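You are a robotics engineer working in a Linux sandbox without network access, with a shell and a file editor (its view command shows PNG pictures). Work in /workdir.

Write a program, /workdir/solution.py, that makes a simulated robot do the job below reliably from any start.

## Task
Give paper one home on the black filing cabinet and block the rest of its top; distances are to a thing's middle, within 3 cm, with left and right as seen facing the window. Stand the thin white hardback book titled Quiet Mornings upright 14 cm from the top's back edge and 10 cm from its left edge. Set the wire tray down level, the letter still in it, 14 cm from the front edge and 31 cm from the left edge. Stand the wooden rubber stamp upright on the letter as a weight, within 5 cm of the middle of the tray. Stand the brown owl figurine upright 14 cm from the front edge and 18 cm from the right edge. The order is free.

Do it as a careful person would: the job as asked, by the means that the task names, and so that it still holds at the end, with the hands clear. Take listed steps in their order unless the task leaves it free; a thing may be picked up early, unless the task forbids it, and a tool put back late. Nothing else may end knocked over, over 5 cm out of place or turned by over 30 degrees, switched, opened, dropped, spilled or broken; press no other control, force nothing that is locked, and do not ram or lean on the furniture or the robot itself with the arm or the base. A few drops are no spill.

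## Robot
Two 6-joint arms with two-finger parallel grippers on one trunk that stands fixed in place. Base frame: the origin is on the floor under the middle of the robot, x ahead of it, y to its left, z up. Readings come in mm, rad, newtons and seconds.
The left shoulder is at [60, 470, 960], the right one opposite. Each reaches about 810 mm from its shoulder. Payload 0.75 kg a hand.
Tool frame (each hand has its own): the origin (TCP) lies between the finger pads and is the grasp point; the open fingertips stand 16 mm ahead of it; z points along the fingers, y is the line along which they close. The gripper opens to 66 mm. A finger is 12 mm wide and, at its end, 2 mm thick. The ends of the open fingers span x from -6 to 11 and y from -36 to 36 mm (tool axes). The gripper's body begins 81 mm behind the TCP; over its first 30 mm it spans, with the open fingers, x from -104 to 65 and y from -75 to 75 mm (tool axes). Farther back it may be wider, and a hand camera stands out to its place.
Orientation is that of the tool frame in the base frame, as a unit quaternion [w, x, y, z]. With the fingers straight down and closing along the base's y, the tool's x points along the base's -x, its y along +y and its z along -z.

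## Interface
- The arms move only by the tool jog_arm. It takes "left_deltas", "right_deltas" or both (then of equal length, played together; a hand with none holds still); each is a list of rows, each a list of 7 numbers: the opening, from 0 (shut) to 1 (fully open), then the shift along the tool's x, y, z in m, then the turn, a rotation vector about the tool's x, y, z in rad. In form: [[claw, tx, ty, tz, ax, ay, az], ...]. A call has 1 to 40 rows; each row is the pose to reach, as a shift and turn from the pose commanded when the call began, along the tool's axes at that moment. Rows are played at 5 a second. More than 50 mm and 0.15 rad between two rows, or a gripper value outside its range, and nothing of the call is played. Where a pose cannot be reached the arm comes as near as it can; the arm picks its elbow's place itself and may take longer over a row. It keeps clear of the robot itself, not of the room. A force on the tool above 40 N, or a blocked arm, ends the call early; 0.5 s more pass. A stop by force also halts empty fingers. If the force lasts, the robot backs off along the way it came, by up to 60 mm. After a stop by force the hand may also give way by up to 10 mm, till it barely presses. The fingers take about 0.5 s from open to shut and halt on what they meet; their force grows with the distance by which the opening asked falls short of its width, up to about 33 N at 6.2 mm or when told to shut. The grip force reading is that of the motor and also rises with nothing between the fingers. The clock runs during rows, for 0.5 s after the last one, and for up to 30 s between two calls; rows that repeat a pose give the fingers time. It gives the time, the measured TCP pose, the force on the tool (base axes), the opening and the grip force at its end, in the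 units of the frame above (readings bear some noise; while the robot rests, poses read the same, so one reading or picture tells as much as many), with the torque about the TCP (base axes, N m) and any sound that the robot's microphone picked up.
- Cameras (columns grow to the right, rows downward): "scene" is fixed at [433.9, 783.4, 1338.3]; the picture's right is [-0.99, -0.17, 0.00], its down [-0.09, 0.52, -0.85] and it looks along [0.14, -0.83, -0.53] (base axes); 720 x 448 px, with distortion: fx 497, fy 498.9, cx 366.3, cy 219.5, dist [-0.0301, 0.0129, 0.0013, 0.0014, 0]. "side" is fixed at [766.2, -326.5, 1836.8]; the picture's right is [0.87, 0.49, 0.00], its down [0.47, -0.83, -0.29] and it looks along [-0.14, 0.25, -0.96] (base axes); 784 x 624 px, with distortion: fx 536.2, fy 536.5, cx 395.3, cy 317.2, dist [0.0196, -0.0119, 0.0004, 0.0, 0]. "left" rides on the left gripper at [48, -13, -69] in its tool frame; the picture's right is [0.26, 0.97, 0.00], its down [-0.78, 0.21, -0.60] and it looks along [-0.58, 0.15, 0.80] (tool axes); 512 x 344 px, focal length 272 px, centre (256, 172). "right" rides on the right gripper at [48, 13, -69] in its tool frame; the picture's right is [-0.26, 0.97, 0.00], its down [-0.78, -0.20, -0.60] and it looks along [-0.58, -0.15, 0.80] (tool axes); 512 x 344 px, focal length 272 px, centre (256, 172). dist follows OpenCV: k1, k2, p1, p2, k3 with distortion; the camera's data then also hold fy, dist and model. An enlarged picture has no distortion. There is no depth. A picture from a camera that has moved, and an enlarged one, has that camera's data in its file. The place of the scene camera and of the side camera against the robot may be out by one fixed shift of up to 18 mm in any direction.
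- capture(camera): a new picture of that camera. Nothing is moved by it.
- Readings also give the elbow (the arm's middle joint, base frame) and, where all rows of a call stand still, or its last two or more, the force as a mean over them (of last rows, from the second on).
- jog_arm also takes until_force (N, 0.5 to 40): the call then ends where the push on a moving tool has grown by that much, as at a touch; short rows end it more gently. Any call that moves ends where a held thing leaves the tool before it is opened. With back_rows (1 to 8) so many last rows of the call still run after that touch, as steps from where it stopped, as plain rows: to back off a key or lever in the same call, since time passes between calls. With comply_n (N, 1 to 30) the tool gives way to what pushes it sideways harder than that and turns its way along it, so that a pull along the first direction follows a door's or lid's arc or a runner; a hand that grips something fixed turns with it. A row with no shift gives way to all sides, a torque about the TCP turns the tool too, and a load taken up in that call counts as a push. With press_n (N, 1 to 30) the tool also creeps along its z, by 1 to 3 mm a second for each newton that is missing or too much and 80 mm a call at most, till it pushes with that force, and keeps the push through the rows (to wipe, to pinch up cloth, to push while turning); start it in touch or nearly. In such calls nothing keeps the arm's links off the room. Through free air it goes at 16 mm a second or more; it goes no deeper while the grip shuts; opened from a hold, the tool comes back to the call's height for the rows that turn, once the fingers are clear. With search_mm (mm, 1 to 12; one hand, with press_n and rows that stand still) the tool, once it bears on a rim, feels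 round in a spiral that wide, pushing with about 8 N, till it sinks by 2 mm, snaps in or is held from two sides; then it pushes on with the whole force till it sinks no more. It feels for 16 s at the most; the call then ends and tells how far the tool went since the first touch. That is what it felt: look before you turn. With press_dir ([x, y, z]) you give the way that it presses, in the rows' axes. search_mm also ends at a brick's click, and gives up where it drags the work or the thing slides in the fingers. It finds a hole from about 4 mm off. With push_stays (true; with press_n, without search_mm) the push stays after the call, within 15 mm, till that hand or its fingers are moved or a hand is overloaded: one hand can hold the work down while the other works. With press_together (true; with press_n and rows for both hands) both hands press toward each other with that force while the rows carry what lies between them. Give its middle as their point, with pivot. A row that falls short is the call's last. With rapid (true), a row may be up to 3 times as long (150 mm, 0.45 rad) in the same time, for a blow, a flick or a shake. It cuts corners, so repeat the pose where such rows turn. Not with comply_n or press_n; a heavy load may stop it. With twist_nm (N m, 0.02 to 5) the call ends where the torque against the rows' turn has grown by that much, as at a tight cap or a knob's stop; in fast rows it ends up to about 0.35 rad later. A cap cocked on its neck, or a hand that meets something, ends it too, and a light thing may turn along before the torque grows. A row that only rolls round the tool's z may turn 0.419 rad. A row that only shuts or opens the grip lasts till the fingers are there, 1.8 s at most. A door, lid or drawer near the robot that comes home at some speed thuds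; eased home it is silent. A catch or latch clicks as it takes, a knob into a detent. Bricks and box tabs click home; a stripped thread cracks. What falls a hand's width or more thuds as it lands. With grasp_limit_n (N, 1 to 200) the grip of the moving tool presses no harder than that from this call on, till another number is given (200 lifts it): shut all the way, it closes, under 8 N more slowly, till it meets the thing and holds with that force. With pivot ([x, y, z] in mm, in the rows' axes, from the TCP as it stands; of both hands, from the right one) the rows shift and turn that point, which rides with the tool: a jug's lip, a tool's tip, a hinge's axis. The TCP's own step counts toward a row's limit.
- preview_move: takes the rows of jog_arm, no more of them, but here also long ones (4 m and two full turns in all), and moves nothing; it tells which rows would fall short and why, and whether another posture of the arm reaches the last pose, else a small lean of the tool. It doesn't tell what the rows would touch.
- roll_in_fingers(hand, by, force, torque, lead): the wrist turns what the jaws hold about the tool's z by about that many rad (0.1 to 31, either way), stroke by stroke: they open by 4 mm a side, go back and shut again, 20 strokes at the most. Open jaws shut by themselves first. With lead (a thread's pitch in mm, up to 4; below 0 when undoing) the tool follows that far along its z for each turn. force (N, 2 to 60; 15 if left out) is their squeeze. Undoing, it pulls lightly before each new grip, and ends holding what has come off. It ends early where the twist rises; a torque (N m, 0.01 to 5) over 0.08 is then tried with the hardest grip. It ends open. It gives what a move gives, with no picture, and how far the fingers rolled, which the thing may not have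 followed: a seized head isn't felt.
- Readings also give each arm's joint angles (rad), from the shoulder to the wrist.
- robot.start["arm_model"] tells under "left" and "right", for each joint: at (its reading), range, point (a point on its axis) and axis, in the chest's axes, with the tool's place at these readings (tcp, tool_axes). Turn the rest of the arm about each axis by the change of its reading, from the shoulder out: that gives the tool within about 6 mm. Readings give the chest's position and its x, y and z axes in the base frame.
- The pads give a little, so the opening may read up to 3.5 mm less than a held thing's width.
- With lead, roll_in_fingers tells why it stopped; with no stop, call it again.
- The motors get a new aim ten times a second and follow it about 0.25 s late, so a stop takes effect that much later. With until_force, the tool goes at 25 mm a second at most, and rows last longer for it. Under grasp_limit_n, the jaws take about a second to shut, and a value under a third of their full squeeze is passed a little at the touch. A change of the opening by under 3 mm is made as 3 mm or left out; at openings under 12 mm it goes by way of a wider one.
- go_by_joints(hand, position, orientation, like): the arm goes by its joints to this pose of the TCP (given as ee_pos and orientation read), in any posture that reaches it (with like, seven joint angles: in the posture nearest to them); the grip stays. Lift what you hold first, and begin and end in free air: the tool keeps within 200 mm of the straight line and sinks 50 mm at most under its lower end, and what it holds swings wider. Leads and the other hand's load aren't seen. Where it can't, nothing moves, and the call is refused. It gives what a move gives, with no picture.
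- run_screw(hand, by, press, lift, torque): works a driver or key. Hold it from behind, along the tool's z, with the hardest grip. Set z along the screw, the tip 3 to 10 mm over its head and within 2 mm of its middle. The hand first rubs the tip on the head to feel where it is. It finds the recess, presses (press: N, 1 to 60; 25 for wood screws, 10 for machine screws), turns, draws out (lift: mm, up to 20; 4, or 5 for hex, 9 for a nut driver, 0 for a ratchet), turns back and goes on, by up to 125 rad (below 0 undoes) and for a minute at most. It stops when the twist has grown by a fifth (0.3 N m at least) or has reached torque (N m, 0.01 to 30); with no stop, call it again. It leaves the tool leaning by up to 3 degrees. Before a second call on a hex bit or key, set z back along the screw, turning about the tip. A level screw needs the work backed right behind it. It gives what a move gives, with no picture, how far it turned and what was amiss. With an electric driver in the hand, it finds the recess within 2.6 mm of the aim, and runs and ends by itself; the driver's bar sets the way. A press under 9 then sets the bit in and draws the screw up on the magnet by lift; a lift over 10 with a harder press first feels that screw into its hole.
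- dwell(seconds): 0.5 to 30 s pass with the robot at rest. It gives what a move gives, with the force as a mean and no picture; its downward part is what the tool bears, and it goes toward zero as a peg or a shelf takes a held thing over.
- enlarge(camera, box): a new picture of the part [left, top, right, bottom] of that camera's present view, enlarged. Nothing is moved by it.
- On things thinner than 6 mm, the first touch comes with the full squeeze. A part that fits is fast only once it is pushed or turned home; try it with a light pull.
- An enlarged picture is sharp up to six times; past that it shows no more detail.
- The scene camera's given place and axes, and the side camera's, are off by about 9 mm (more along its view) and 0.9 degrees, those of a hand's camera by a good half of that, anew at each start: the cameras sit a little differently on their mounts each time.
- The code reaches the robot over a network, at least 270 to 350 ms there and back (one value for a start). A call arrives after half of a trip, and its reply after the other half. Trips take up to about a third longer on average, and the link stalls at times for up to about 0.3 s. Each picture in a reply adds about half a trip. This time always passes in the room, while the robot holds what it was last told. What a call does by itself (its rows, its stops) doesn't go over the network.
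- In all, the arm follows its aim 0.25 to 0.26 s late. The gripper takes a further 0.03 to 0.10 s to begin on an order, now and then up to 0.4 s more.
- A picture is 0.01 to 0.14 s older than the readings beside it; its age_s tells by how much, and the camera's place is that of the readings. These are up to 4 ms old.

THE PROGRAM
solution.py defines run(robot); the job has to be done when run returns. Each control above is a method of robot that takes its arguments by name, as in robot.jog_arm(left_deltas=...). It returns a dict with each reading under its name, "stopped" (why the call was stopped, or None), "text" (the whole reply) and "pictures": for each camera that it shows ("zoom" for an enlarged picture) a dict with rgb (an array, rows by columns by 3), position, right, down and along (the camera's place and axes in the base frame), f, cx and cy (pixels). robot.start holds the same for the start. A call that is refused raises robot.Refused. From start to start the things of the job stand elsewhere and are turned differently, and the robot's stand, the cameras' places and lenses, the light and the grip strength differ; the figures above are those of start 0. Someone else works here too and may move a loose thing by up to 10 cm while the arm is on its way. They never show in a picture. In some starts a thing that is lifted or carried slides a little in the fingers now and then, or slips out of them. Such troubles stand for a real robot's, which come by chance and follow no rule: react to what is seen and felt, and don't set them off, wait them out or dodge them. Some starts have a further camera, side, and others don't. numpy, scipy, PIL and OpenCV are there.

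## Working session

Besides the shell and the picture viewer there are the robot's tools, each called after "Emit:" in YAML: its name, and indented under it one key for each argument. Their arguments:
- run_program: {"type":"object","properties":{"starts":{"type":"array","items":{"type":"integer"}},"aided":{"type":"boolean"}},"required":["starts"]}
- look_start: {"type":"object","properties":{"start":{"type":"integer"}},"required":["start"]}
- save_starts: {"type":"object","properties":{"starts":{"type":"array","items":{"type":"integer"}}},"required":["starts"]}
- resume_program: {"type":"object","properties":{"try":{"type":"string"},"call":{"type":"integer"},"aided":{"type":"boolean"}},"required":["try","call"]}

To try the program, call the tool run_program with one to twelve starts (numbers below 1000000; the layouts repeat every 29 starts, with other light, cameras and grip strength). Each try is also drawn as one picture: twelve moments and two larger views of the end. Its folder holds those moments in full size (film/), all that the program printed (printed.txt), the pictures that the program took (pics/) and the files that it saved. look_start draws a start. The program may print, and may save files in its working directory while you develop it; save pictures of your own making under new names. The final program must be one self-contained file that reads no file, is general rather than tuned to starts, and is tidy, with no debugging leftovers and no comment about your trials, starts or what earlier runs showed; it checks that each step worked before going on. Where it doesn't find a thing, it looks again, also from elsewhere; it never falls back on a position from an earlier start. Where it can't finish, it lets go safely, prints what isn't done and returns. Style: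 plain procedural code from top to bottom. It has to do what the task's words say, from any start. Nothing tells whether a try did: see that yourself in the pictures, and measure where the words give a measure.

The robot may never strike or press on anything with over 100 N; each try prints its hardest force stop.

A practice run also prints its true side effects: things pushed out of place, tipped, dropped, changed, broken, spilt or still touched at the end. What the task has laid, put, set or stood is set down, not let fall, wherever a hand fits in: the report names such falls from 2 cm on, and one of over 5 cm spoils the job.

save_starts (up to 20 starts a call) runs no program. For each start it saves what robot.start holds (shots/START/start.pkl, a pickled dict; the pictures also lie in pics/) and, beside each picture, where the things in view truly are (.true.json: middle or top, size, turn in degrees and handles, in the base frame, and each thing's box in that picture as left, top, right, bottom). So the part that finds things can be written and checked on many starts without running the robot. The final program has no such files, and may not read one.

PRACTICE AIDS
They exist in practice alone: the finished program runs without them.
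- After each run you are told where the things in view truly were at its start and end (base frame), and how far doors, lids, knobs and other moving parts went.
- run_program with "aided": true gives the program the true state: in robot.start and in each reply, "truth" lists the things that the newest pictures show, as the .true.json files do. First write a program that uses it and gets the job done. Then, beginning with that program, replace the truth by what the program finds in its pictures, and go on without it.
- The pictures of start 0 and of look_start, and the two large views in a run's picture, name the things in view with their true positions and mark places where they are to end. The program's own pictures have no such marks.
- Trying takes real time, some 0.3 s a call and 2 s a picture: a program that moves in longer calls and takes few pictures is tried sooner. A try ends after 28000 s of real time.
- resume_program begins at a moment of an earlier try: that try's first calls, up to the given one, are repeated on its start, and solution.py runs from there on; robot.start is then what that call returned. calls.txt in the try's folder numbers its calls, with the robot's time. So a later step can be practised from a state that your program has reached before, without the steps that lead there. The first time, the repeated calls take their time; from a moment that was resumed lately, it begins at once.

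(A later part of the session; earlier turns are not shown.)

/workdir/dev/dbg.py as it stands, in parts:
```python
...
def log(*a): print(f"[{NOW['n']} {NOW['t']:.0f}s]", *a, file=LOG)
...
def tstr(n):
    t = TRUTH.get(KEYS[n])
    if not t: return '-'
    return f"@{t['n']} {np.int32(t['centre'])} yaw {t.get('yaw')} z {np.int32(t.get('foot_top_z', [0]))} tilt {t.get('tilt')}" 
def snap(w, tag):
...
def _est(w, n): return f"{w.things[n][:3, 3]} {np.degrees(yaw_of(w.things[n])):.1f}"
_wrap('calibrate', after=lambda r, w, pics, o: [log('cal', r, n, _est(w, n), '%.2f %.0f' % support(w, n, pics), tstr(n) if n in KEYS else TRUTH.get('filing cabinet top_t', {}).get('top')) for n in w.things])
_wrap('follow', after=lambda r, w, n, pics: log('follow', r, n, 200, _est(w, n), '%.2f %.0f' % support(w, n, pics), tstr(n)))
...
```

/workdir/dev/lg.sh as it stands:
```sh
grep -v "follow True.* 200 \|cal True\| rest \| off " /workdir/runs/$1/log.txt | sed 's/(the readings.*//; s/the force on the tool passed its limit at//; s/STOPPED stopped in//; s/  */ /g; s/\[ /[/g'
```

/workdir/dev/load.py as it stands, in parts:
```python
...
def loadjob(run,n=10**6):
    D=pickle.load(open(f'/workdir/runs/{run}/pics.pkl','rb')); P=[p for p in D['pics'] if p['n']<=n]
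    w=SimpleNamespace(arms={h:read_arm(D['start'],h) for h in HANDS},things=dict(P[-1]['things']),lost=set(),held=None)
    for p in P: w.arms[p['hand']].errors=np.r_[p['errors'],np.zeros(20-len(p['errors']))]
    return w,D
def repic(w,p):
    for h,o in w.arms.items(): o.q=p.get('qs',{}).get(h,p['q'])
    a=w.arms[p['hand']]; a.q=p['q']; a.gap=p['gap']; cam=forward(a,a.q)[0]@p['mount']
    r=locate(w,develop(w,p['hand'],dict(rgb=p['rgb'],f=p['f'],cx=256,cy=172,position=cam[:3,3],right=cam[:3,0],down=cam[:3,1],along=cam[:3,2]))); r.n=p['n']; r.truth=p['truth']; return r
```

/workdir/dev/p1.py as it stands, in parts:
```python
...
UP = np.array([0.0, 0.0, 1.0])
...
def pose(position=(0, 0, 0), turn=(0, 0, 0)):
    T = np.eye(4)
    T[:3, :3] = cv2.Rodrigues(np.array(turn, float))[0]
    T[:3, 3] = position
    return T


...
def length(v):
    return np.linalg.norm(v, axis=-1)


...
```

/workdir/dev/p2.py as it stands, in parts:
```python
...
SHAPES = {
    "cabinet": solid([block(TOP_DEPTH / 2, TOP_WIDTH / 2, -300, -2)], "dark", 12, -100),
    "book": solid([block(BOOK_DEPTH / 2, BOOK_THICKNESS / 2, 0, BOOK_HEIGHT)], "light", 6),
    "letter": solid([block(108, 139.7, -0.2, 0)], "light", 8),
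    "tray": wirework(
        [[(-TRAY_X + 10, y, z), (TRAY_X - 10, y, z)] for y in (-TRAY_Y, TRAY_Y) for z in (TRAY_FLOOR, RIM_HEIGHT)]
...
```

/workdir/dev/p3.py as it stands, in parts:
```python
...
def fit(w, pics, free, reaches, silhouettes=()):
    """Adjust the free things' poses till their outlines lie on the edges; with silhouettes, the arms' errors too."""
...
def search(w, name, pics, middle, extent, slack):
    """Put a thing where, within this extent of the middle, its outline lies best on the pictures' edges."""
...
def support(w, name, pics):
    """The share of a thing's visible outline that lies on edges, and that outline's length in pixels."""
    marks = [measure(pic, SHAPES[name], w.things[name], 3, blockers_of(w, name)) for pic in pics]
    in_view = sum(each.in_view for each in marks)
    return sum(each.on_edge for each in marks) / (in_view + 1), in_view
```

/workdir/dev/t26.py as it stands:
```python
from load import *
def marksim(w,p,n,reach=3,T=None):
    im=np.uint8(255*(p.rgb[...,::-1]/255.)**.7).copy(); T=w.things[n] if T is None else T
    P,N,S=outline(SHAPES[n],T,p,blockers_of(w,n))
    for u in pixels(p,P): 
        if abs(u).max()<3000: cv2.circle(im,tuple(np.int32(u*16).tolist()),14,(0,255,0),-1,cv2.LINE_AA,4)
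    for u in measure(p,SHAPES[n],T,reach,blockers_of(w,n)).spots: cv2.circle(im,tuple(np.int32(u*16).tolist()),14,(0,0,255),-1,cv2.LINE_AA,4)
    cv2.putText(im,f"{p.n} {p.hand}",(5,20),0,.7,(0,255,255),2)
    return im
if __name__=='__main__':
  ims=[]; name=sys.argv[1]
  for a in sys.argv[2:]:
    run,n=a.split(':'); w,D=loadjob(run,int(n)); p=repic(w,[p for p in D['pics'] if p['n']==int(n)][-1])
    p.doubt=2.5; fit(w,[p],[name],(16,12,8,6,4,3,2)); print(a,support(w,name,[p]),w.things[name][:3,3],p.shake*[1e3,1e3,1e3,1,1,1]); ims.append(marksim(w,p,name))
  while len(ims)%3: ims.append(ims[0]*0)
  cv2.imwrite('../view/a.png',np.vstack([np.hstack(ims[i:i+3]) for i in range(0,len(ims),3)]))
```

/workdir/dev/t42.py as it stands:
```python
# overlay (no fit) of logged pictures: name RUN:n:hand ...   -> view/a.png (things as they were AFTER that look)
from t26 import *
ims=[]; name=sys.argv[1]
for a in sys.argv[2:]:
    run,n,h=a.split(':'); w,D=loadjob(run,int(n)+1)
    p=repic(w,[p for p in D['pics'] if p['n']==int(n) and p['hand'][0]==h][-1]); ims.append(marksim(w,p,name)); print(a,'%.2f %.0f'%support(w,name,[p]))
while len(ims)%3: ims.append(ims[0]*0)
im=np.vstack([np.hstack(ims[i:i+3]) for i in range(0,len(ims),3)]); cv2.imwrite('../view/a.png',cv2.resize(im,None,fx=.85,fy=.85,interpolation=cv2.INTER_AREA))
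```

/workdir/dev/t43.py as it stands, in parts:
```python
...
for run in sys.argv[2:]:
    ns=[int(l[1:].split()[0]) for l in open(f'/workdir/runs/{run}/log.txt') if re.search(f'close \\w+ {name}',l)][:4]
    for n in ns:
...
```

Emit:
run_program:
  starts: [55,32,45,42,41,39,43,31]
  aided: true

```text
start 55: the program ran to its end; ended at 719 s after 313 calls; force stops 0; side effects: none; picture: runs/019_start55/film.png
truly, at the start (base frame, mm): hardback book middle [683.0, 79.0, 903.0], turned -90.0 degrees; filing cabinet top top [590.0, -95.0, 780.0], turned -90.0 degrees; wire letter tray middle [485.0, -265.0, 818.0], turned -89.0 degrees; rubber stamp middle [371.0, 237.0, 819.0], turned 35.0 degrees; wire letter tray top [485.0, -264.0, 784.0], turned -89.0 degrees; owl figurine middle [807.0, -362.0, 831.0], turned -164.0 degrees; mouse wheel middle [400.0, 612.0, 803.0], turned to 0.0 degrees (shut 0.0, open 360.0); computer mouse middle [377.0, 619.0, 796.0], turned -106.0 degrees; mouse mat middle [343.0, 642.0, 784.0], turned -90.0 degrees; drinking glass middle [546.0, 696.0, 840.0], turned -90.0 degrees; memory stick middle [251.0, 727.0, 782.0], turned -86.0 degrees; stylus middle [238.0, 649.0, 781.0], turned -90.0 degrees; pad plus key middle [363.0, 830.0, 795.0], slid to -0.0 (shut 0.0, open 1.0); pad minus key middle [384.0, 830.0, 795.0], slid to -0.0 (shut 0.0, open 1.0); pad star key middle [405.0, 831.0, 795.0], slid to -0.0 (shut 0.0, open 1.0); pad slash key middle [427.0, 832.0, 795.0], slid to -0.0 (shut 0.0, open 1.0)
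truly, at the end (base frame, mm): hardback book middle [703.0, 196.0, 903.0], turned -68.0 degrees; filing cabinet top top [590.0, -95.0, 780.0], turned -90.0 degrees; wire letter tray middle [479.0, -7.0, 818.0], turned -90.0 degrees; rubber stamp middle [480.0, -10.0, 823.0], turned 23.0 degrees; wire letter tray top [478.0, -6.0, 784.0], turned -90.0 degrees; owl figurine middle [475.0, -306.0, 831.0], turned -159.0 degrees
truly, parts that move: mouse wheel turns from 0 (shut) to 360 (open) degrees: 0 at the start, 0 to 0 on the way, 0 at the end; pad plus key slides from 0 (shut) to 1 (open) mm: -0 at the start, -0 to -0 on the way, -0 at the end; pad minus key slides from 0 (shut) to 1 (open) mm: -0 at the start, -0 to -0 on the way, -0 at the end; pad star key slides from 0 (shut) to 1 (open) mm: -0 at the start, -0 to -0 on the way, -0 at the end; pad slash key slides from 0 (shut) to 1 (open) mm: -0 at the start, -0 to -0 on the way, -0 at the end; pad equals key slides from 0 (shut) to 1 (open) mm: -0 at the start, -0 to -0 on the way, -0 at the end; seventh blind slat turns from 0 (shut) to 85 (open) degrees: 0 at the start, 0 to 0 on the way, 0 at the end; eighth blind slat turns from 0 (shut) to 85 (open) degrees: 0 at the start, 0 to 0 on the way, 0 at the end
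The stamp: the left hand cannot reach along its way.
The owl: it slipped in the fingers.
The stamp: it was not found.
The stamp: it was not found.
The stamp: it was not found.
All is in place.

start 32: the program ran to its end; ended at 662 s after 280 calls; force stops 1, the hardest at 40 N; side effects: none; picture: runs/019_start32/film.png
truly, at the start (base frame, mm): hardback book middle [683.0, 179.0, 903.0], turned -90.0 degrees; filing cabinet top top [590.0, 5.0, 780.0], turned -90.0 degrees; wire letter tray middle [429.0, -252.0, 818.0], turned -89.0 degrees; rubber stamp middle [569.0, 338.0, 819.0], turned 130.0 degrees; wire letter tray top [429.0, -251.0, 784.0], turned -89.0 degrees; owl figurine middle [783.0, -222.0, 831.0], turned 69.0 degrees; mouse wheel middle [400.0, 712.0, 803.0], turned to 0.0 degrees (shut 0.0, open 360.0); computer mouse middle [377.0, 719.0, 796.0], turned -106.0 degrees; letter middle [426.0, -251.0, 784.0], its own corners [[320.0, -392.0, 784.0], [536.0, -389.0, 784.0], [531.0, -110.0, 785.0], [316.0, -114.0, 784.0]], 100% lying open; mouse mat middle [343.0, 742.0, 784.0], turned -90.0 degrees; stylus middle [238.0, 749.0, 781.0], turned -90.0 degrees; memory stick middle [251.0, 827.0, 782.0], turned -86.0 degrees; drinking glass middle [546.0, 796.0, 840.0], turned -90.0 degrees; pad plus key middle [363.0, 930.0, 795.0], slid to -0.0 (shut 0.0, open 1.0); pad minus key middle [384.0, 930.0, 795.0], slid to -0.0 (shut 0.0, open 1.0); pad star key middle [405.0, 931.0, 795.0], slid to -0.0 (shut 0.0, open 1.0)
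truly, at the end (base frame, mm): hardback book middle [711.0, 295.0, 903.0], turned -71.0 degrees; filing cabinet top top [590.0, 5.0, 780.0], turned -90.0 degrees; wire letter tray middle [484.0, 95.0, 818.0], turned -90.0 degrees; rubber stamp middle [481.0, 97.0, 823.0], turned 146.0 degrees; wire letter tray top [484.0, 96.0, 784.0], turned -90.0 degrees; owl figurine middle [477.0, -207.0, 831.0], turned 58.0 degrees
truly, parts that move: mouse wheel turns from 0 (shut) to 360 (open) degrees: 0 at the start, 0 to 0 on the way, 0 at the end; pad plus key slides from 0 (shut) to 1 (open) mm: -0 at the start, -0 to -0 on the way, -0 at the end; pad minus key slides from 0 (shut) to 1 (open) mm: -0 at the start, -0 to -0 on the way, -0 at the end; pad star key slides from 0 (shut) to 1 (open) mm: -0 at the start, -0 to -0 on the way, -0 at the end; seventh blind slat turns from 0 (shut) to 85 (open) degrees: 0 at the start, 0 to 0 on the way, 0 at the end; eighth blind slat turns from 0 (shut) to 85 (open) degrees: 0 at the start, 0 to 0 on the way, 0 at the end; sixth blind slat turns from 0 (shut) to 85 (open) degrees: 0 at the start, 0 to 0 on the way, 0 at the end; ninth blind slat turns from 0 (shut) to 85 (open) degrees: 0 at the start, 0 to 0 on the way, 0 at the end
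The tray: an arm was stopped in row 14 (right hand): the hel
All is in place.

start 45: the program ran to its end; ended at 450 s after 190 calls; force stops 1, the hardest at 40 N; side effects: none; picture: runs/019_start45/film.png
truly, at the start (base frame, mm): hardback book middle [683.0, 129.0, 903.0], turned -90.0 degrees; filing cabinet top top [590.0, -45.0, 780.0], turned -90.0 degrees; wire letter tray middle [448.0, -301.0, 818.0], turned -89.0 degrees; rubber stamp middle [365.0, 279.0, 819.0], turned 95.0 degrees; wire letter tray top [448.0, -300.0, 784.0], turned -89.0 degrees; owl figurine middle [801.0, -284.0, 831.0], turned 143.0 degrees; mouse wheel middle [400.0, 662.0, 803.0], turned to 0.0 degrees (shut 0.0, open 360.0); computer mouse middle [377.0, 669.0, 796.0], turned -106.0 degrees; mouse mat middle [343.0, 692.0, 784.0], turned -90.0 degrees; stylus middle [238.0, 699.0, 781.0], turned -90.0 degrees; small eraser middle [225.0, 690.0, 780.0], turned -88.0 degrees; memory stick middle [251.0, 777.0, 782.0], turned -86.0 degrees; drinking glass middle [546.0, 746.0, 840.0], turned -90.0 degrees; pad plus key middle [363.0, 880.0, 795.0], slid to -0.0 (shut 0.0, open 1.0); pad minus key middle [384.0, 880.0, 795.0], slid to -0.0 (shut 0.0, open 1.0); pad star key middle [405.0, 881.0, 795.0], slid to -0.0 (shut 0.0, open 1.0)
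truly, at the end (base frame, mm): hardback book middle [705.0, 251.0, 903.0], turned -67.0 degrees; filing cabinet top top [590.0, -45.0, 780.0], turned -90.0 degrees; wire letter tray middle [475.0, 38.0, 818.0], turned -89.0 degrees; rubber stamp middle [476.0, 34.0, 823.0], turned 103.0 degrees; wire letter tray top [475.0, 39.0, 784.0], turned -89.0 degrees; owl figurine middle [475.0, -261.0, 831.0], turned 133.0 degrees
truly, parts that move: mouse wheel turns from 0 (shut) to 360 (open) degrees: 0 at the start, 0 to 0 on the way, 0 at the end; pad plus key slides from 0 (shut) to 1 (open) mm: -0 at the start, -0 to -0 on the way, -0 at the end; pad minus key slides from 0 (shut) to 1 (open) mm: -0 at the start, -0 to -0 on the way, -0 at the end; pad star key slides from 0 (shut) to 1 (open) mm: -0 at the start, -0 to -0 on the way, -0 at the end; seventh blind slat turns from 0 (shut) to 85 (open) degrees: 0 at the start, 0 to 0 on the way, 0 at the end; eighth blind slat turns from 0 (shut) to 85 (open) degrees: 0 at the start, 0 to 0 on the way, 0 at the end; sixth blind slat turns from 0 (shut) to 85 (open) degrees: 0 at the start, 0 to 0 on the way, 0 at the end; ninth blind slat turns from 0 (shut) to 85 (open) degrees: 0 at the start, 0 to 0 on the way, 0 at the end
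The tray: an arm was stopped in row 3 (left hand): the held 
All is in place.

start 42: the program ran to its end; ended at 588 s after 241 calls; force stops 1, the hardest at 40 N; side effects: none; picture: runs/019_start42/film.png
truly, at the start (base frame, mm): hardback book middle [733.0, 179.0, 903.0], turned -90.0 degrees; filing cabinet top top [640.0, 5.0, 780.0], turned -90.0 degrees; wire letter tray middle [528.0, -261.0, 818.0], turned -89.0 degrees; rubber stamp middle [438.0, 308.0, 819.0], turned -126.0 degrees; wire letter tray top [528.0, -260.0, 784.0], turned -89.0 degrees; owl figurine middle [779.0, -221.0, 831.0], turned -8.0 degrees; mouse mat middle [393.0, 742.0, 784.0], turned -90.0 degrees; computer mouse middle [427.0, 719.0, 796.0], turned -106.0 degrees; stylus middle [288.0, 749.0, 781.0], turned -90.0 degrees; mouse wheel middle [450.0, 712.0, 803.0], turned to 0.0 degrees (shut 0.0, open 360.0); small eraser middle [275.0, 740.0, 780.0], turned -88.0 degrees; memory stick middle [301.0, 827.0, 782.0], turned -86.0 degrees; pad plus key middle [413.0, 930.0, 795.0], slid to -0.0 (shut 0.0, open 1.0); pad minus key middle [434.0, 930.0, 795.0], slid to -0.0 (shut 0.0, open 1.0); pad equals key middle [412.0, 949.0, 795.0], slid to -0.0 (shut 0.0, open 1.0); drinking glass middle [596.0, 796.0, 840.0], turned -90.0 degrees
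truly, at the end (base frame, mm): hardback book middle [761.0, 299.0, 903.0], turned -73.0 degrees; filing cabinet top top [640.0, 5.0, 780.0], turned -90.0 degrees; wire letter tray middle [533.0, 90.0, 818.0], turned -90.0 degrees; rubber stamp middle [534.0, 90.0, 823.0], turned -115.0 degrees; wire letter tray top [533.0, 91.0, 784.0], turned -90.0 degrees; owl figurine middle [526.0, -206.0, 831.0], turned -21.0 degrees
truly, parts that move: mouse wheel turns from 0 (shut) to 360 (open) degrees: 0 at the start, 0 to 0 on the way, 0 at the end; pad plus key slides from 0 (shut) to 1 (open) mm: -0 at the start, -0 to -0 on the way, -0 at the end; pad minus key slides from 0 (shut) to 1 (open) mm: -0 at the start, -0 to -0 on the way, -0 at the end; pad equals key slides from 0 (shut) to 1 (open) mm: -0 at the start, -0 to -0 on the way, -0 at the end; sixth blind slat turns from 0 (shut) to 85 (open) degrees: 0 at the start, 0 to 0 on the way, 0 at the end; fifth blind slat turns from 0 (shut) to 85 (open) degrees: 0 at the start, 0 to 0 on the way, 0 at the end; seventh blind slat turns from 0 (shut) to 85 (open) degrees: 0 at the start, 0 to 0 on the way, 0 at the end; fourth blind slat turns from 0 (shut) to 85 (open) degrees: 0 at the start, 0 to 0 on the way, 0 at the end
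All is in place.

start 41: the program ran to its end; ended at 604 s after 256 calls; force stops 0; side effects: none; picture: runs/019_start41/film.png
truly, at the start (base frame, mm): hardback book middle [683.0, 79.0, 903.0], turned -90.0 degrees; filing cabinet top top [590.0, -95.0, 780.0], turned -90.0 degrees; wire letter tray middle [445.0, -245.0, 818.0], turned -89.0 degrees; rubber stamp middle [514.0, 162.0, 819.0], turned 92.0 degrees; wire letter tray top [445.0, -244.0, 784.0], turned -89.0 degrees; owl figurine middle [791.0, -320.0, 831.0], turned -15.0 degrees; letter middle [442.0, -244.0, 784.0], its own corners [[336.0, -385.0, 784.0], [552.0, -382.0, 784.0], [548.0, -103.0, 785.0], [332.0, -106.0, 784.0]], 100% lying open
truly, at the end (base frame, mm): hardback book middle [707.0, 201.0, 903.0], turned -68.0 degrees; filing cabinet top top [590.0, -95.0, 780.0], turned -90.0 degrees; wire letter tray middle [480.0, -7.0, 818.0], turned -91.0 degrees; rubber stamp middle [483.0, -10.0, 823.0], turned 77.0 degrees; wire letter tray top [479.0, -6.0, 784.0], turned -91.0 degrees; owl figurine middle [476.0, -308.0, 831.0], turned -5.0 degrees
truly, parts that move: seventh blind slat turns from 0 (shut) to 85 (open) degrees: 0 at the start, 0 to 0 on the way, 0 at the end; sixth blind slat turns from 0 (shut) to 85 (open) degrees: 0 at the start, 0 to 0 on the way, 0 at the end; fifth blind slat turns from 0 (shut) to 85 (open) degrees: 0 at the start, 0 to 0 on the way, 0 at the end; fourth blind slat turns from 0 (shut) to 85 (open) degrees: 0 at the start, 0 to 0 on the way, 0 at the end; third blind slat turns from 0 (shut) to 85 (open) degrees: 0 at the start, 0 to 0 on the way, 0 at the end; second blind slat turns from 0 (shut) to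 85 (open) degrees: 0 at the start, 0 to 0 on the way, 0 at the end; upper file drawer slides from 0 (shut) to 360 (open) mm: 0 at the start, 0 to 0 on the way, 0 at the end; eighth blind slat turns from 0 (shut) to 85 (open) degrees: 0 at the start, 0 to 0 on the way, 0 at the end
The stamp: it was not where it had been seen.
All is in place.

start 39: the program ran to its end; ended at 465 s after 198 calls; force stops 1, the hardest at 40 N; side effects: none; picture: runs/019_start39/film.png
truly, at the start (base frame, mm): hardback book middle [733.0, 129.0, 903.0], turned -90.0 degrees; filing cabinet top top [640.0, -45.0, 780.0], turned -90.0 degrees; wire letter tray middle [497.0, -167.0, 818.0], turned -89.0 degrees; rubber stamp middle [442.0, 277.0, 819.0], turned -6.0 degrees; wire letter tray top [497.0, -166.0, 784.0], turned -89.0 degrees; owl figurine middle [782.0, -268.0, 831.0], turned 15.0 degrees; letter middle [494.0, -166.0, 784.0], its own corners [[388.0, -307.0, 784.0], [604.0, -304.0, 784.0], [600.0, -25.0, 785.0], [384.0, -28.0, 784.0]], 100% lying open
truly, at the end (base frame, mm): hardback book middle [759.0, 250.0, 903.0], turned -71.0 degrees; filing cabinet top top [640.0, -45.0, 780.0], turned -90.0 degrees; wire letter tray middle [530.0, 45.0, 818.0], turned -91.0 degrees; rubber stamp middle [529.0, 42.0, 823.0], turned 2.0 degrees; wire letter tray top [530.0, 45.0, 784.0], turned -91.0 degrees; owl figurine middle [529.0, -255.0, 831.0], turned 21.0 degrees
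truly, parts that move: sixth blind slat turns from 0 (shut) to 85 (open) degrees: 0 at the start, 0 to 0 on the way, 0 at the end; fifth blind slat turns from 0 (shut) to 85 (open) degrees: 0 at the start, 0 to 0 on the way, 0 at the end; seventh blind slat turns from 0 (shut) to 85 (open) degrees: 0 at the start, 0 to 0 on the way, 0 at the end; fourth blind slat turns from 0 (shut) to 85 (open) degrees: 0 at the start, 0 to 0 on the way, 0 at the end; third blind slat turns from 0 (shut) to 85 (open) degrees: 0 at the start, 0 to 0 on the way, 0 at the end; second blind slat turns from 0 (shut) to 85 (open) degrees: 0 at the start, 0 to 0 on the way, 0 at the end; first blind slat turns from 0 (shut) to 85 (open) degrees: 0 at the start, 0 to 0 on the way, 0 at the end; upper file drawer slides from 0 (shut) to 360 (open) mm: 0 at the start, 0 to 0 on the way, -0 at the end
All is in place.

start 43: the program ran to its end; ended at 426 s after 189 calls; force stops 0; side effects: none; picture: runs/019_start43/film.png
truly, at the start (base frame, mm): hardback book middle [733.0, 129.0, 903.0], turned -90.0 degrees; filing cabinet top top [640.0, -45.0, 780.0], turned -90.0 degrees; wire letter tray middle [528.0, -121.0, 818.0], turned -89.0 degrees; rubber stamp middle [437.0, 310.0, 819.0], turned 0.0 degrees; wire letter tray top [528.0, -120.0, 784.0], turned -89.0 degrees; owl figurine middle [718.0, -341.0, 831.0], turned 43.0 degrees; letter middle [525.0, -120.0, 784.0], its own corners [[419.0, -261.0, 784.0], [635.0, -258.0, 784.0], [631.0, 21.0, 785.0], [415.0, 18.0, 784.0]], 100% lying open
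truly, at the end (base frame, mm): hardback book middle [755.0, 250.0, 903.0], turned -70.0 degrees; filing cabinet top top [640.0, -45.0, 780.0], turned -90.0 degrees; wire letter tray middle [529.0, 42.0, 818.0], turned -90.0 degrees; rubber stamp middle [533.0, 42.0, 823.0], turned -19.0 degrees; wire letter tray top [529.0, 42.0, 784.0], turned -90.0 degrees; owl figurine middle [525.0, -257.0, 831.0], turned 34.0 degrees
truly, parts that move: sixth blind slat turns from 0 (shut) to 85 (open) degrees: 0 at the start, 0 to 0 on the way, 0 at the end; seventh blind slat turns from 0 (shut) to 85 (open) degrees: 0 at the start, 0 to 0 on the way, 0 at the end; fifth blind slat turns from 0 (shut) to 85 (open) degrees: 0 at the start, 0 to 0 on the way, 0 at the end; eighth blind slat turns from 0 (shut) to 85 (open) degrees: 0 at the start, 0 to 0 on the way, 0 at the end; fourth blind slat turns from 0 (shut) to 85 (open) degrees: 0 at the start, 0 to 0 on the way, 0 at the end; third blind slat turns from 0 (shut) to 85 (open) degrees: 0 at the start, 0 to 0 on the way, 0 at the end; second blind slat turns from 0 (shut) to 85 (open) degrees: 0 at the start, 0 to 0 on the way, 0 at the end; first blind slat turns from 0 (shut) to 85 (open) degrees: 0 at the start, 0 to 0 on the way, 0 at the end
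All is in place.

start 31: the program ran to its end; ended at 527 s after 229 calls; force stops 0; side effects: none; picture: runs/019_start31/film.png
truly, at the start (base frame, mm): hardback book middle [683.0, 129.0, 903.0], turned -90.0 degrees; filing cabinet top top [590.0, -45.0, 780.0], turned -90.0 degrees; wire letter tray middle [481.0, -116.0, 818.0], turned -89.0 degrees; rubber stamp middle [359.0, 293.0, 819.0], turned -111.0 degrees; wire letter tray top [481.0, -115.0, 784.0], turned -89.0 degrees; owl figurine middle [783.0, -346.0, 831.0], turned -18.0 degrees; letter middle [478.0, -115.0, 784.0], its own corners [[372.0, -256.0, 784.0], [588.0, -253.0, 784.0], [584.0, 26.0, 785.0], [368.0, 22.0, 784.0]], 100% lying open
truly, at the end (base frame, mm): hardback book middle [710.0, 244.0, 903.0], turned -72.0 degrees; filing cabinet top top [590.0, -45.0, 780.0], turned -90.0 degrees; wire letter tray middle [478.0, 41.0, 818.0], turned -90.0 degrees; rubber stamp middle [481.0, 39.0, 823.0], turned -101.0 degrees; wire letter tray top [478.0, 42.0, 784.0], turned -90.0 degrees; owl figurine middle [472.0, -259.0, 831.0], turned -26.0 degrees
truly, parts that move: seventh blind slat turns from 0 (shut) to 85 (open) degrees: 0 at the start, 0 to 0 on the way, 0 at the end; eighth blind slat turns from 0 (shut) to 85 (open) degrees: 0 at the start, 0 to 0 on the way, 0 at the end; sixth blind slat turns from 0 (shut) to 85 (open) degrees: 0 at the start, 0 to 0 on the way, 0 at the end; ninth blind slat turns from 0 (shut) to 85 (open) degrees: 0 at the start, 0 to 0 on the way, 0 at the end; fifth blind slat turns from 0 (shut) to 85 (open) degrees: 0 at the start, 0 to 0 on the way, 0 at the end; tenth blind slat turns from 0 (shut) to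 85 (open) degrees: 0 at the start, 0 to 0 on the way, 0 at the end; fourth blind slat turns from 0 (shut) to 85 (open) degrees: 0 at the start, 0 to 0 on the way, 0 at the end; third blind slat turns from 0 (shut) to 85 (open) degrees: 0 at the start, 0 to 0 on the way, 0 at the end
The tray: an arm was stopped in row 13 (right hand): the hel
All is in place.
```

```bash
cd /workdir/dev; for r in 019_start32 019_start45 019_start31; do echo == $r; sh lg.sh $r | sed -n '/plan tray/,/plan stamp/p' | grep -v "glide\|close True" | cut -c1-175 | sed 's/; the commanded.*//' | head -14; done; echo == 41; sh lg.sh 019_start41 | grep -B1 -A2 "close False" | cut -c1-170
```

```text
== 019_start32
[106 262s] plan tray [476.1 96. 780. ] {'left': [0.31, -0.36, -0.88], 'right': [0.0, 0.0, -1.0]}
[121 298s] shut tray l [430.6 -70.8 867.3] gap 3.2 F [4 -4 -1] r [438.7 -418.4 863.5] gap 3.2 F [-5 0 -3] @121 [429 -251 819] yaw -89.0 z [779 859] tilt 0
[123 301s] way tray l [430.7 -70.8 879. ] gap 3.2 F [0 1 -11] r [438.9 -418.8 880.2] gap 3.2 F [-1 -1 -11] @123 [429 -252 834] yaw -89.0 z [792 875] tilt 1
[125 306s] way tray l [441.2 -3.5 881.1] gap 3.2 F [16 -20 -5] r [448.8 -351.5 879. ] gap 3.2 F [-11 -4 0] @125 [439 -184 834] yaw -89.0 z [791 877] tilt 2
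[126 310s] row 14 (right hand): the held thing left the tool
[135 327s] down tray l [452.5 42.8 854.7] gap 0.2 F [8 -11 19] r [456.6 -283. 837.7] gap 0.0 F [4 8 12] @135 [450 -134 818] yaw -89.0 z [779 858] tilt 0
[138 335s] PRINT The tray: an arm was stopped in row 14 (right hand): the held thing left the tool
[150 358s] plan tray [476.1 96. 780. ] {'left': [0.38, 0.07, -0.92], 'right': [0.0, 0.0, -1.0]}
[162 393s] shut tray l [421. 16.5 862.9] gap 3.2 F [2 -6 -1] r [489.4 -321.3 863.1] gap 3.2 F [-1 -1 -2] @162 [451 -158 819] yaw -80.0 z [779 858] tilt 0
[164 395s] way tray l [421.8 16.8 879.9] gap 3.2 F [0 0 -10] r [489.9 -321.2 879.2] gap 3.2 F [-1 -1 -10] @164 [452 -158 835] yaw -80.0 z [796 875] tilt 0
[166 400s] way tray l [436.5 80.5 880. ] gap 3.2 F [16 -21 -4] r [488.8 -260. 877.6] gap 3.2 F [-16 -8 -1] @166 [460 -95 834] yaw -82.0 z [789 879] tilt 2
[168 405s] way tray l [452.1 143.2 879.3] gap 3.2 F [17 -17 -4] r [484.6 -199.8 878.8] gap 3.2 F [-15 -9 0] @168 [468 -33 834] yaw -85.0 z [785 883] tilt 4
[170 410s] way tray l [468.8 207.7 878.1] gap 3.2 F [16 -12 -5] r [487.6 -137. 879.7] gap 3.2 F [-15 -13 0] @170 [477 30 834] yaw -87.0 z [787 880] tilt 3
[172 414s] way tray l [482.3 272.1 878.8] gap 3.2 F [-11 2 -3] r [485.7 -72.8 879.2] gap 3.2 F [-19 -19 -2] @172 [481 94 833] yaw -90.0 z [792 875] tilt 1
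== 019_start45
[66 164s] plan tray [467.7 44.1 780. ] {'left': [0.4, -0.59, -0.7], 'right': [0.0, 0.0, -1.0]}
[77 192s] shut tray l [442.6 -116.5 866. ] gap 3.2 F [3 -4 0] r [447.2 -470.7 862.4] gap 3.2 F [5 -1 0] @77 [448 -301 819] yaw -89.0 z [779 859] tilt 0
[79 194s] way tray l [442.7 -115.1 879.6] gap 3.2 F [-1 5 -10] r [447.3 -469.7 876.9] gap 3.2 F [-2 -2 -12] @79 [448 -300 832] yaw -89.0 z [792 872] tilt 0
[81 199s] way tray l [447.2 -49.4 880.5] gap 3.2 F [15 -19 -7] r [451.9 -402.6 879.4] gap 3.2 F [-15 -3 -2] @81 [451 -233 834] yaw -89.0 z [788 879] tilt 2
[83 204s] way tray l [454.7 17.6 881. ] gap 3.2 F [6 -6 -8] r [458.1 -336.4 877.1] gap 3.2 F [-14 -7 0] @83 [459 -168 829] yaw -89.0 z [782 876] tilt 2
[85 209s] way tray l [465.9 82.6 884.2] gap 3.2 F [16 -13 -6] r [464.6 -268.8 877.9] gap 3.2 F [-15 -12 -3] @85 [467 -100 830] yaw -90.0 z [782 877] tilt 3
[87 214s] way tray l [470. 147.6 882.5] gap 3.2 F [11 -6 -7] r [470.6 -201. 877.7] gap 3.2 F [-16 -14 -3] @87 [471 -33 829] yaw -89.0 z [780 877] tilt 3
[89 219s] way tray l [476.1 214.5 881.5] gap 3.2 F [19 -10 -5] r [474.3 -131.5 877.5] gap 3.2 F [-19 -19 -3] @89 [476 37 829] yaw -89.0 z [779 878] tilt 3
[90 221s] row 3 (left hand): the held thing left the tool
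[91 221s] down tray l [474.9 212.4 881.9] gap 0.0 F [6 -3 1] r [471.8 -127.4 877.8] gap 3.2 F [-11 -8 -4] @91 [475 40 825] yaw -89.0 z [779 871] tilt 2
[94 230s] PRINT The tray: an arm was stopped in row 3 (left hand): the held thing left the tool
[106 253s] plan stamp [467.9 43.4 784.5] {'left': [0.27, -0.17, -0.95]}
== 019_start31
[72 175s] plan tray [477.2 34. 780. ] {'left': [0.3, 0.0, -0.96], 'right': [0.0, 0.0, -1.0]}
[84 205s] shut tray l [481.3 52.8 861.3] gap 3.4 F [3 -2 0] r [483.9 -292.2 861.8] gap 3.4 F [-5 -3 -2] @84 [481 -115 819] yaw -89.0 z [779 858] tilt 0
[86 207s] way tray l [481.6 53.4 877.1] gap 3.4 F [-2 3 -10] r [484.8 -291.7 878.2] gap 3.4 F [4 2 -9] @86 [482 -114 835] yaw -89.0 z [796 875] tilt 0
[87 212s] row 13 (right hand): the held thing left the tool
[94 224s] down tray l [487.2 96.7 851.5] gap 0.2 F [4 -3 14] r [483.9 -234.9 846.5] gap 0.0 F [3 6 10] @94 [482 -71 818] yaw -90.0 z [779 858] tilt 0
[97 234s] PRINT The tray: an arm was stopped in row 13 (right hand): the held thing left the tool
[109 258s] plan tray [477.2 34. 780. ] {'left': [0.1, 0.01, -1.0], 'right': [0.0, 0.0, -1.0]}
[120 290s] shut tray l [462.4 85.5 862.6] gap 3.4 F [5 -7 0] r [484. -258.3 858.7] gap 1.5 F [1 0 -3] @120 [467 -82 819] yaw -86.0 z [780 859] tilt 0
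[122 292s] way tray l [462.1 86.1 877.9] gap 3.4 F [-3 3 -10] r [484.1 -257.5 876.2] gap 1.5 F [5 3 -8] @122 [468 -82 836] yaw -86.0 z [796 877] tilt 0
[124 296s] way tray l [472.9 146.3 879.1] gap 3.4 F [18 -16 -2] r [484.8 -198.1 873.7] gap 1.5 F [-15 -9 -2] @124 [471 -21 835] yaw -88.0 z [792 879] tilt 2
[126 301s] way tray l [484.7 208. 877.3] gap 3.4 F [18 -12 -4] r [485.8 -136.3 873.2] gap 1.5 F [-18 -14 -2] @126 [476 40 835] yaw -90.0 z [786 883] tilt 4
[132 312s] down tray l [485.8 209.3 856.1] gap 0.6 F [0 0 14] r [486.7 -135.1 852.9] gap 0.4 F [5 3 13] @132 [478 41 818] yaw -90.0 z [779 858] tilt 0
[147 344s] plan stamp [478.9 35.2 784.5] {'left': [0.27, -0.16, -0.95]}
== 41
[156 375s] glide [0.1 0.3 -0.7]
[158 375s] close False stamp [429.9 251.7 780. ] -86.6 tilt 0.0 0.42 637 [8.8 -1.9 0.2] [-0.7 -0.2 -0.7] @158 [430 247 819] yaw 96.0 z [780 858] tilt 0
[159 375s] down stamp l [440.7 249.1 849.1] gap 66.0 F [-8 5 5] @159 [430 247 819] yaw 96.0 z [780 858] tilt 0
[162 385s] glide [-1.7 0.3 -0.9]
--
[193 457s] glide [-0. -0.1 -0.5]
[195 457s] close False stamp [480.6 -9. 814.1] -103.6 tilt 8.2 0.33 494 [4.1 -0.1 2.2] [-0.9 -0.4 -0.2] @195 [483 -11 854] yaw 76.0 z [815 894] tilt 1
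[196 460s] glide [-0.1 -0.1 2.1]
[197 463s] glide [-1. 0.4 -4.5]
```

```bash
cd /workdir/dev; sh lg.sh 019_start55 | sed -n '/down tray/,$p' | grep -v "glide" | cut -c1-170 | sed 's/; the commanded.*//' | head -60;  grep "follow.* stamp" ../runs/019_start55/log.txt | cut -c1-120
```

```text
[96 234s] down tray l [495.1 167.3 856.9] gap 0.2 F [1 3 16] r [482.4 -181.7 855.5] gap 0.9 F [4 0 11] @96 [479 -5 818] yaw -90.0 z [779 858] tilt 0
[111 267s] plan stamp [481.1 -9.6 784.5] {'left': [0.33, -0.25, -0.91]}
[114 279s] close True stamp [377.1 234.7 780. ] 34.9 tilt 0.0 0.68 428 [1.3 -0.4 -1. ] [-1.2 -0. -1.2] @114 [371 237 819] yaw 35.0 z [780 858] tilt 0
[118 286s] close True stamp [375.7 236.7 780. ] 32.8 tilt 0.0 0.69 650 [2.9 0.3 4.3] [-1.1 0.2 -1. ] @118 [371 237 819] yaw 35.0 z [780 858] tilt 0
[123 298s] shut stamp l [375.7 236.1 852.8] gap 27.4 F [2 -4 0] @123 [371 237 819] yaw 34.0 z [780 859] tilt 1
[125 302s] way stamp l [374.9 236.7 951.2] gap 27.6 F [0 -1 -11] @125 [371 237 917] yaw 34.0 z [877 957] tilt 4
[127 307s] way stamp l [413.1 154.2 953.2] gap 27.6 F [-10 10 -3] @127 [409 155 920] yaw 31.0 z [879 961] tilt 4
[129 312s] way stamp l [446.2 71. 953.9] gap 27.6 F [-12 15 -4] @129 [442 72 921] yaw 27.0 z [881 962] tilt 4
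[131 317s] way stamp l [481.8 -11. 952.1] gap 27.6 F [-20 24 -6] @131 [477 -11 922] yaw 24.0 z [882 962] tilt 4
[134 321s] close True stamp [483.7 -21.2 818.9] 21.4 tilt 10.3 0.75 549 [-2.9 -5.1 2.7] [-0.8 -0.2 -1.1] @134 [477 -11 858] yaw 24.0 z [817 898] tilt 4
[135 321s] down stamp l [481.1 -10.9 888.1] gap 27.6 F [0 0 5] @135 [477 -11 857] yaw 24.0 z [817 898] tilt 4
[138 332s] PRINT The stamp: the left hand cannot reach along its way.
[150 354s] plan owl [477.1 -311.1 780. ] {'right': [0.96, -0.16, -0.25]}
[154 376s] close True owl [812.2 -368.6 780. ] -0.2 tilt 0.0 0.89 400 [-3.8 -2.8 1.1] [1.7 1.4 -0.3] @154 [807 -362 831] yaw -164.0 z [780 882] tilt 0
[162 392s] close True owl [807.5 -368.6 780. ] -0.2 tilt 0.0 0.66 333 [-3.9 -2.9 1.5] [-4.7 -0.3 0.7] @162 [807 -362 831] yaw -164.0 z [780 882] tilt 0
[166 401s] shut owl r [803. -367.3 856.7] gap 52.9 F [5 1 -2] @166 [807 -362 832] yaw -164.0 z [780 883] tilt 1
[168 403s] way owl r [809.2 -367.5 870.9] gap 52.9 F [-12 -1 2] @168 [813 -362 845] yaw -164.0 z [794 896] tilt 0
[175 419s] down owl r [696.9 -349.2 863.3] gap 45.3 F [-14 -4 12] @175 [698 -345 832] yaw -170.0 z [780 883] tilt 1
[178 428s] PRINT The owl: it slipped in the fingers.
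[191 457s] follow False stamp 200 [482.3 -17.1 780. ] 19.2 0.65 684 @191 [480 -10 823] yaw 23.0 z [784 862] tilt 0
[200 476s] follow False stamp 200 [482.3 -17.1 780. ] 19.2 0.66 1097 @200 [480 -10 823] yaw 23.0 z [784 862] tilt 0
[200 476s] PRINT The stamp: it was not found.
[212 503s] follow False stamp 200 [482.3 -17.1 780. ] 19.2 0.62 717 @212 [480 -10 823] yaw 23.0 z [784 862] tilt 0
[221 521s] plan owl [477.1 -311.1 780. ] {'right': [0.82, -0.09, -0.56]}
[224 532s] close True owl [701.6 -350.2 780. ] 0.0 tilt 0.0 0.93 491 [-2.9 -3.6 1.4] [0.7 0.6 2.8] @224 [697 -345 831] yaw -170.0 z [780 882] tilt 0
[229 541s] close True owl [701.2 -350.3 780. ] 0.0 tilt 0.0 0.78 553 [-2.9 -3.6 1.4] [1.6 0.9 2.5] @229 [697 -345 831] yaw -170.0 z [780 882] tilt 0
[235 555s] shut owl r [694.3 -348.6 862.3] gap 45.1 F [2 1 -2] @235 [697 -343 831] yaw -170.0 z [780 882] tilt 0
[237 558s] way owl r [702.8 -346.8 876. ] gap 47.1 F [-10 -3 -3] @237 [705 -341 834] yaw -169.0 z [783 885] tilt 0
[239 564s] way owl r [580.4 -329.1 875.7] gap 46.9 F [14 5 -10] @239 [584 -324 835] yaw -164.0 z [784 887] tilt 1
[241 570s] way owl r [471.7 -311.3 881. ] gap 46.9 F [11 7 -10] @241 [475 -307 841] yaw -159.0 z [789 892] tilt 1
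[247 581s] down owl r [476. -309.8 864.4] gap 44.6 F [-2 -1 14] @247 [475 -306 831] yaw -159.0 z [780 882] tilt 0
[262 611s] follow False stamp 200 [483.6 -13.2 780. ] 19.3 0.58 672 @262 [480 -10 823] yaw 23.0 z [784 862] tilt 0
[271 629s] follow False stamp 200 [483.6 -13.2 780. ] 19.3 0.65 1081 @271 [480 -10 823] yaw 23.0 z [784 862] tilt 0
[271 629s] PRINT The stamp: it was not found.
[283 656s] follow False stamp 200 [483.6 -13.2 780. ] 19.3 0.58 685 @283 [480 -10 823] yaw 23.0 z [784 862] tilt 0
[292 673s] follow False stamp 200 [483.6 -13.2 780. ] 19.3 0.65 1094 @292 [480 -10 823] yaw 23.0 z [784 862] tilt 0
[292 673s] PRINT The stamp: it was not found.
[304 700s] follow False stamp 200 [483.6 -13.2 780. ] 19.3 0.61 723 @304 [480 -10 823] yaw 23.0 z [784 862] tilt 0
[313 718s] PRINT All is in place.
[68 170s] follow True stamp 200 [373.  235.6 780. ] 34.2 0.97 413 @68 [371 237 819] yaw 35.0 z [780 858] tilt 0
[111 267s] follow True stamp 200 [371.5 234.  780. ] 33.9 0.96 431 @111 [371 237 819] yaw 35.0 z [780 858] tilt 0
[150 354s] follow True stamp 200 [482.3 -17.1 780. ] 19.2 0.68 707 @150 [480 -10 823] yaw 23.0 z [784 862] tilt 0
[191 457s] follow False stamp 200 [482.3 -17.1 780. ] 19.2 0.65 684 @191 [480 -10 823] yaw 23.0 z [784 862] tilt 0
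[200 476s] follow False stamp 200 [482.3 -17.1 780. ] 19.2 0.66 1097 @200 [480 -10 823] yaw 23.0 z [784 862] tilt 0
[212 503s] follow False stamp 200 [482.3 -17.1 780. ] 19.2 0.62 717 @212 [480 -10 823] yaw 23.0 z [784 862] tilt 0
[221 521s] follow True stamp 200 [483.6 -13.2 780. ] 19.3 0.67 1130 @221 [480 -10 823] yaw 23.0 z [784 862] tilt 0
[262 611s] follow False stamp 200 [483.6 -13.2 780. ] 19.3 0.58 672 @262 [480 -10 823] yaw 23.0 z [784 862] tilt 0
[271 629s] follow False stamp 200 [483.6 -13.2 780. ] 19.3 0.65 1081 @271 [480 -10 823] yaw 23.0 z [784 862] tilt 0
[283 656s] follow False stamp 200 [483.6 -13.2 780. ] 19.3 0.58 685 @283 [480 -10 823] yaw 23.0 z [784 862] tilt 0
[292 673s] follow False stamp 200 [483.6 -13.2 780. ] 19.3 0.65 1094 @292 [480 -10 823] yaw 23.0 z [784 862] tilt 0
[304 700s] follow False stamp 200 [483.6 -13.2 780. ] 19.3 0.61 723 @304 [480 -10 823] yaw 23.0 z [784 862] tilt 0
[313 718s] follow True stamp 200 [484.1 -12.8 780. ] 19.2 0.66 1129 @313 [480 -10 823] yaw 23.0 z [784 862] tilt 0
```

```bash
cd /workdir/dev; python3 - <<'E'
import pickle,cv2,numpy as np
ims=[]
for run,ns in (('019_start45',(77,79,85,89,91)),('019_start32',(125,135)),('019_start55',(134,150))):
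    D=pickle.load(open(f'../runs/{run}/pics.pkl','rb'))
    for n in ns:
        P=[p for p in D['pics'] if n-2<=p['n']<=n and p['hand']=='left']
        if not P: P=[[p for p in D['pics'] if p['n']<=n and p['hand']=='left'][-1]]
        p=P[-1]; im=p['rgb'][...,::-1].copy(); cv2.putText(im,f"{run[9:]} {p['n']} {p['hand']}",(5,20),0,.7,(0,255,0),2); ims.append(im)
im=np.vstack([np.hstack(ims[i:i+3]) for i in range(0,9,3)]); cv2.imwrite('../view/a.png',cv2.resize(im,None,fx=.85,fy=.85,interpolation=cv2.INTER_AREA))
E
```

```text
(no output)
```

View /workdir/view/a.png

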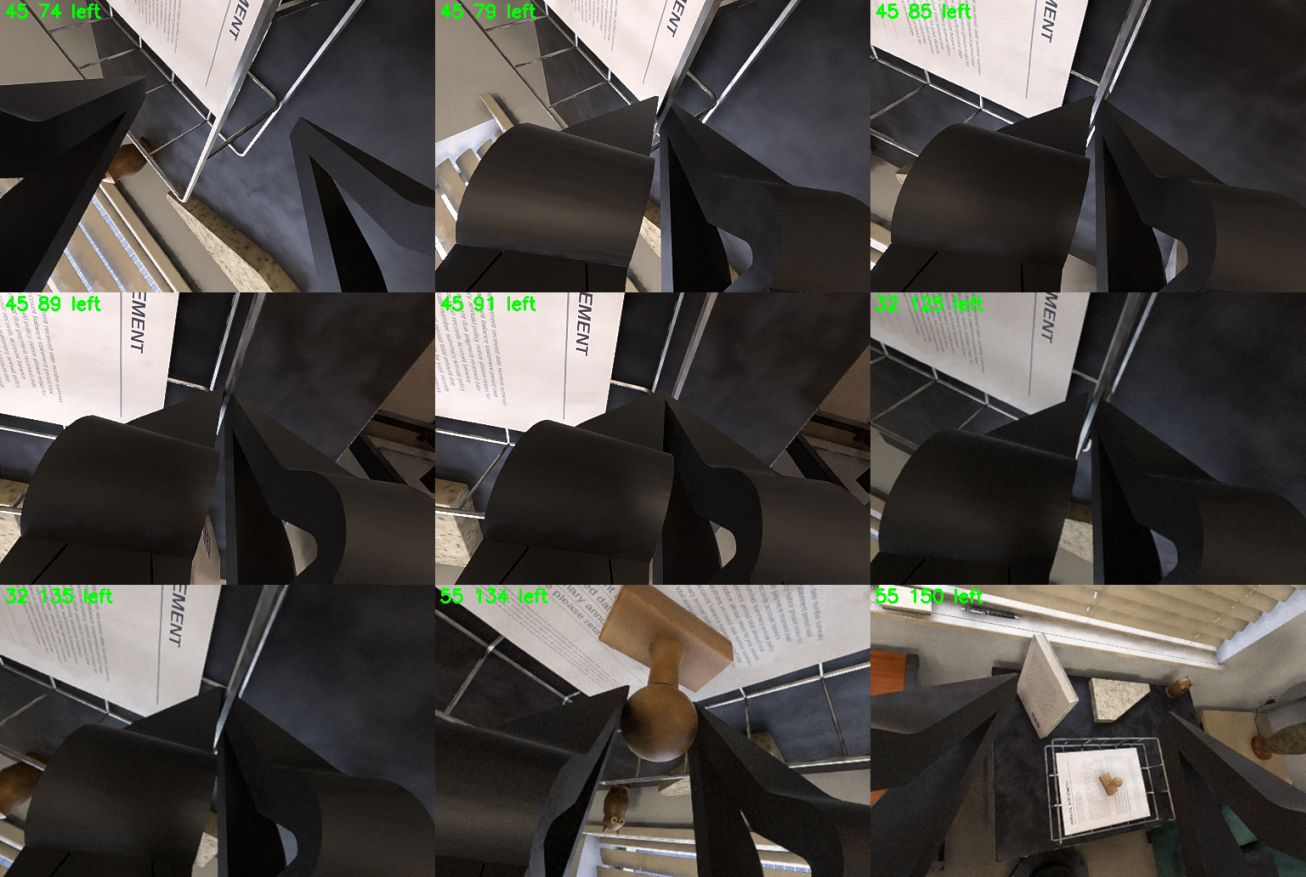

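```bash
cd /workdir/dev; cat > t46.py <<'E'
from t26 import *
import re,collections
name='stamp'; R=collections.defaultdict(list); K=dict(a=(1,0),b=(1,-.3),c=(1,-.6),f=(1,.3),g=(1,.15))
def chans(p):
    for k,(a,b) in K.items(): p.channels[k]=a*p.channels['warm']+b*p.channels['light']
for run in sys.argv[1:]:
    L=[(int(l[1:].split()[0]),l) for l in open(f'/workdir/runs/{run}/log.txt') if re.search(f'(close|follow) \\w+ {name}',l)]
    for n,l in L:
        w,D=loadjob(run,n); far='follow' in l; P=[p for p in D['pics'] if p['n']<=n][-6 if far else -2:]
        t=P[-1]['truth'].get('rubber stamp'); z=t['foot_top_z'][0]
        cat=('far' if far else 'near')+('_held' if z>800 else '_letter' if z>782 else '_top')
        if far and len(R[cat,'a'])>25: continue
        w.held='stamp' if z>800 else None
        off=w.things['cabinet'][:3,3]-P[-1]['truth']['filing cabinet top_t']['top']; off[2]=0
        T0=w.things[name] if not far else pose(np.r_[t['centre'][:2],z+.3]+off,np.radians(t['yaw'])*UP)
        if length(T0[:2,3]-t['centre'][:2])>25: continue
        for c in K:
            SHAPES[name].channel=c; w.things[name]=T0; pics=[repic(w,p) for p in P]
            for p in pics: chans(p); p.doubt=2.5 if length((p.tool-T0)[:3,3])<200 else 1
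            fit(w,pics,[name],(8,6,4,3,2) if far else (16,12,8,6,4,3,2))
            R[cat,c].append((round(support(w,name,pics)[0],2),round(abs(np.degrees(np.arccos(min(1,w.things[name][2,2])))-t['tilt']),1)))
for k in sorted(R):
    v=np.array(R[k]); 
    if len(v): print(k,len(v),np.sort(v[:,0])[:6],'med %.2f'%np.median(v[:,0]),np.sort(v[:,1])[-5:] if 'held' in k[0] else '')
E
python3 t46.py 019_start55 019_start41 019_start32 019_start45 019_start42 019_start39 019_start43 019_start31 018_start1 018_start4 018_start7 018_start9 018_start18 018_start24 018_start26 018_start3; python3 t42.py stamp 019_start41:158:l 019_start41:195:l 019_start55:118:l
```

```text
('far_letter', 'a') 26 [0.72 0.74 0.75 0.77 0.77 0.78] med 0.82 
('far_letter', 'b') 26 [0.8  0.81 0.83 0.83 0.83 0.83] med 0.90 
('far_letter', 'c') 26 [0.82 0.84 0.9  0.9  0.9  0.92] med 0.94 
('far_letter', 'f') 26 [0.55 0.56 0.57 0.58 0.58 0.58] med 0.64 
('far_letter', 'g') 26 [0.61 0.62 0.62 0.63 0.64 0.64] med 0.73 
('far_top', 'a') 26 [0.82 0.83 0.86 0.86 0.86 0.87] med 0.96 
('far_top', 'b') 26 [0.69 0.69 0.73 0.76 0.76 0.79] med 0.84 
('far_top', 'c') 26 [0.52 0.55 0.55 0.58 0.59 0.64] med 0.72 
('far_top', 'f') 26 [0.86 0.89 0.9  0.91 0.91 0.94] med 0.99 
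('far_top', 'g') 26 [0.86 0.86 0.87 0.88 0.88 0.89] med 0.96 
('near_held', 'a') 16 [0.33 0.48 0.61 0.64 0.68 0.68] med 0.75 [1.4 1.8 4.  6.3 7.2]
('near_held', 'b') 16 [0.37 0.54 0.65 0.67 0.69 0.7 ] med 0.72 [1.1 1.3 2.4 4.3 7.7]
('near_held', 'c') 16 [0.46 0.55 0.66 0.69 0.7  0.71] med 0.78 [1.1 1.3 3.6 3.9 4.7]
('near_held', 'f') 16 [0.34 0.44 0.44 0.44 0.47 0.49] med 0.57 [4.3 5.8 7.2 7.3 9.6]
('near_held', 'g') 16 [0.31 0.52 0.53 0.53 0.59 0.62] med 0.68 [1.5 1.5 7.3 7.5 9.3]
('near_top', 'a') 50 [0.42 0.61 0.68 0.69 0.74 0.76] med 0.92 
('near_top', 'b') 50 [0.36 0.65 0.66 0.71 0.72 0.73] med 0.84 
('near_top', 'c') 50 [0.4  0.45 0.45 0.48 0.51 0.55] med 0.74 
('near_top', 'f') 50 [0.34 0.52 0.72 0.73 0.75 0.75] med 0.93 
('near_top', 'g') 50 [0.32 0.52 0.69 0.71 0.74 0.75] med 0.93 
019_start41:158:l 0.13 540
019_start41:195:l 0.09 411
019_start55:118:l 0.16 565
```

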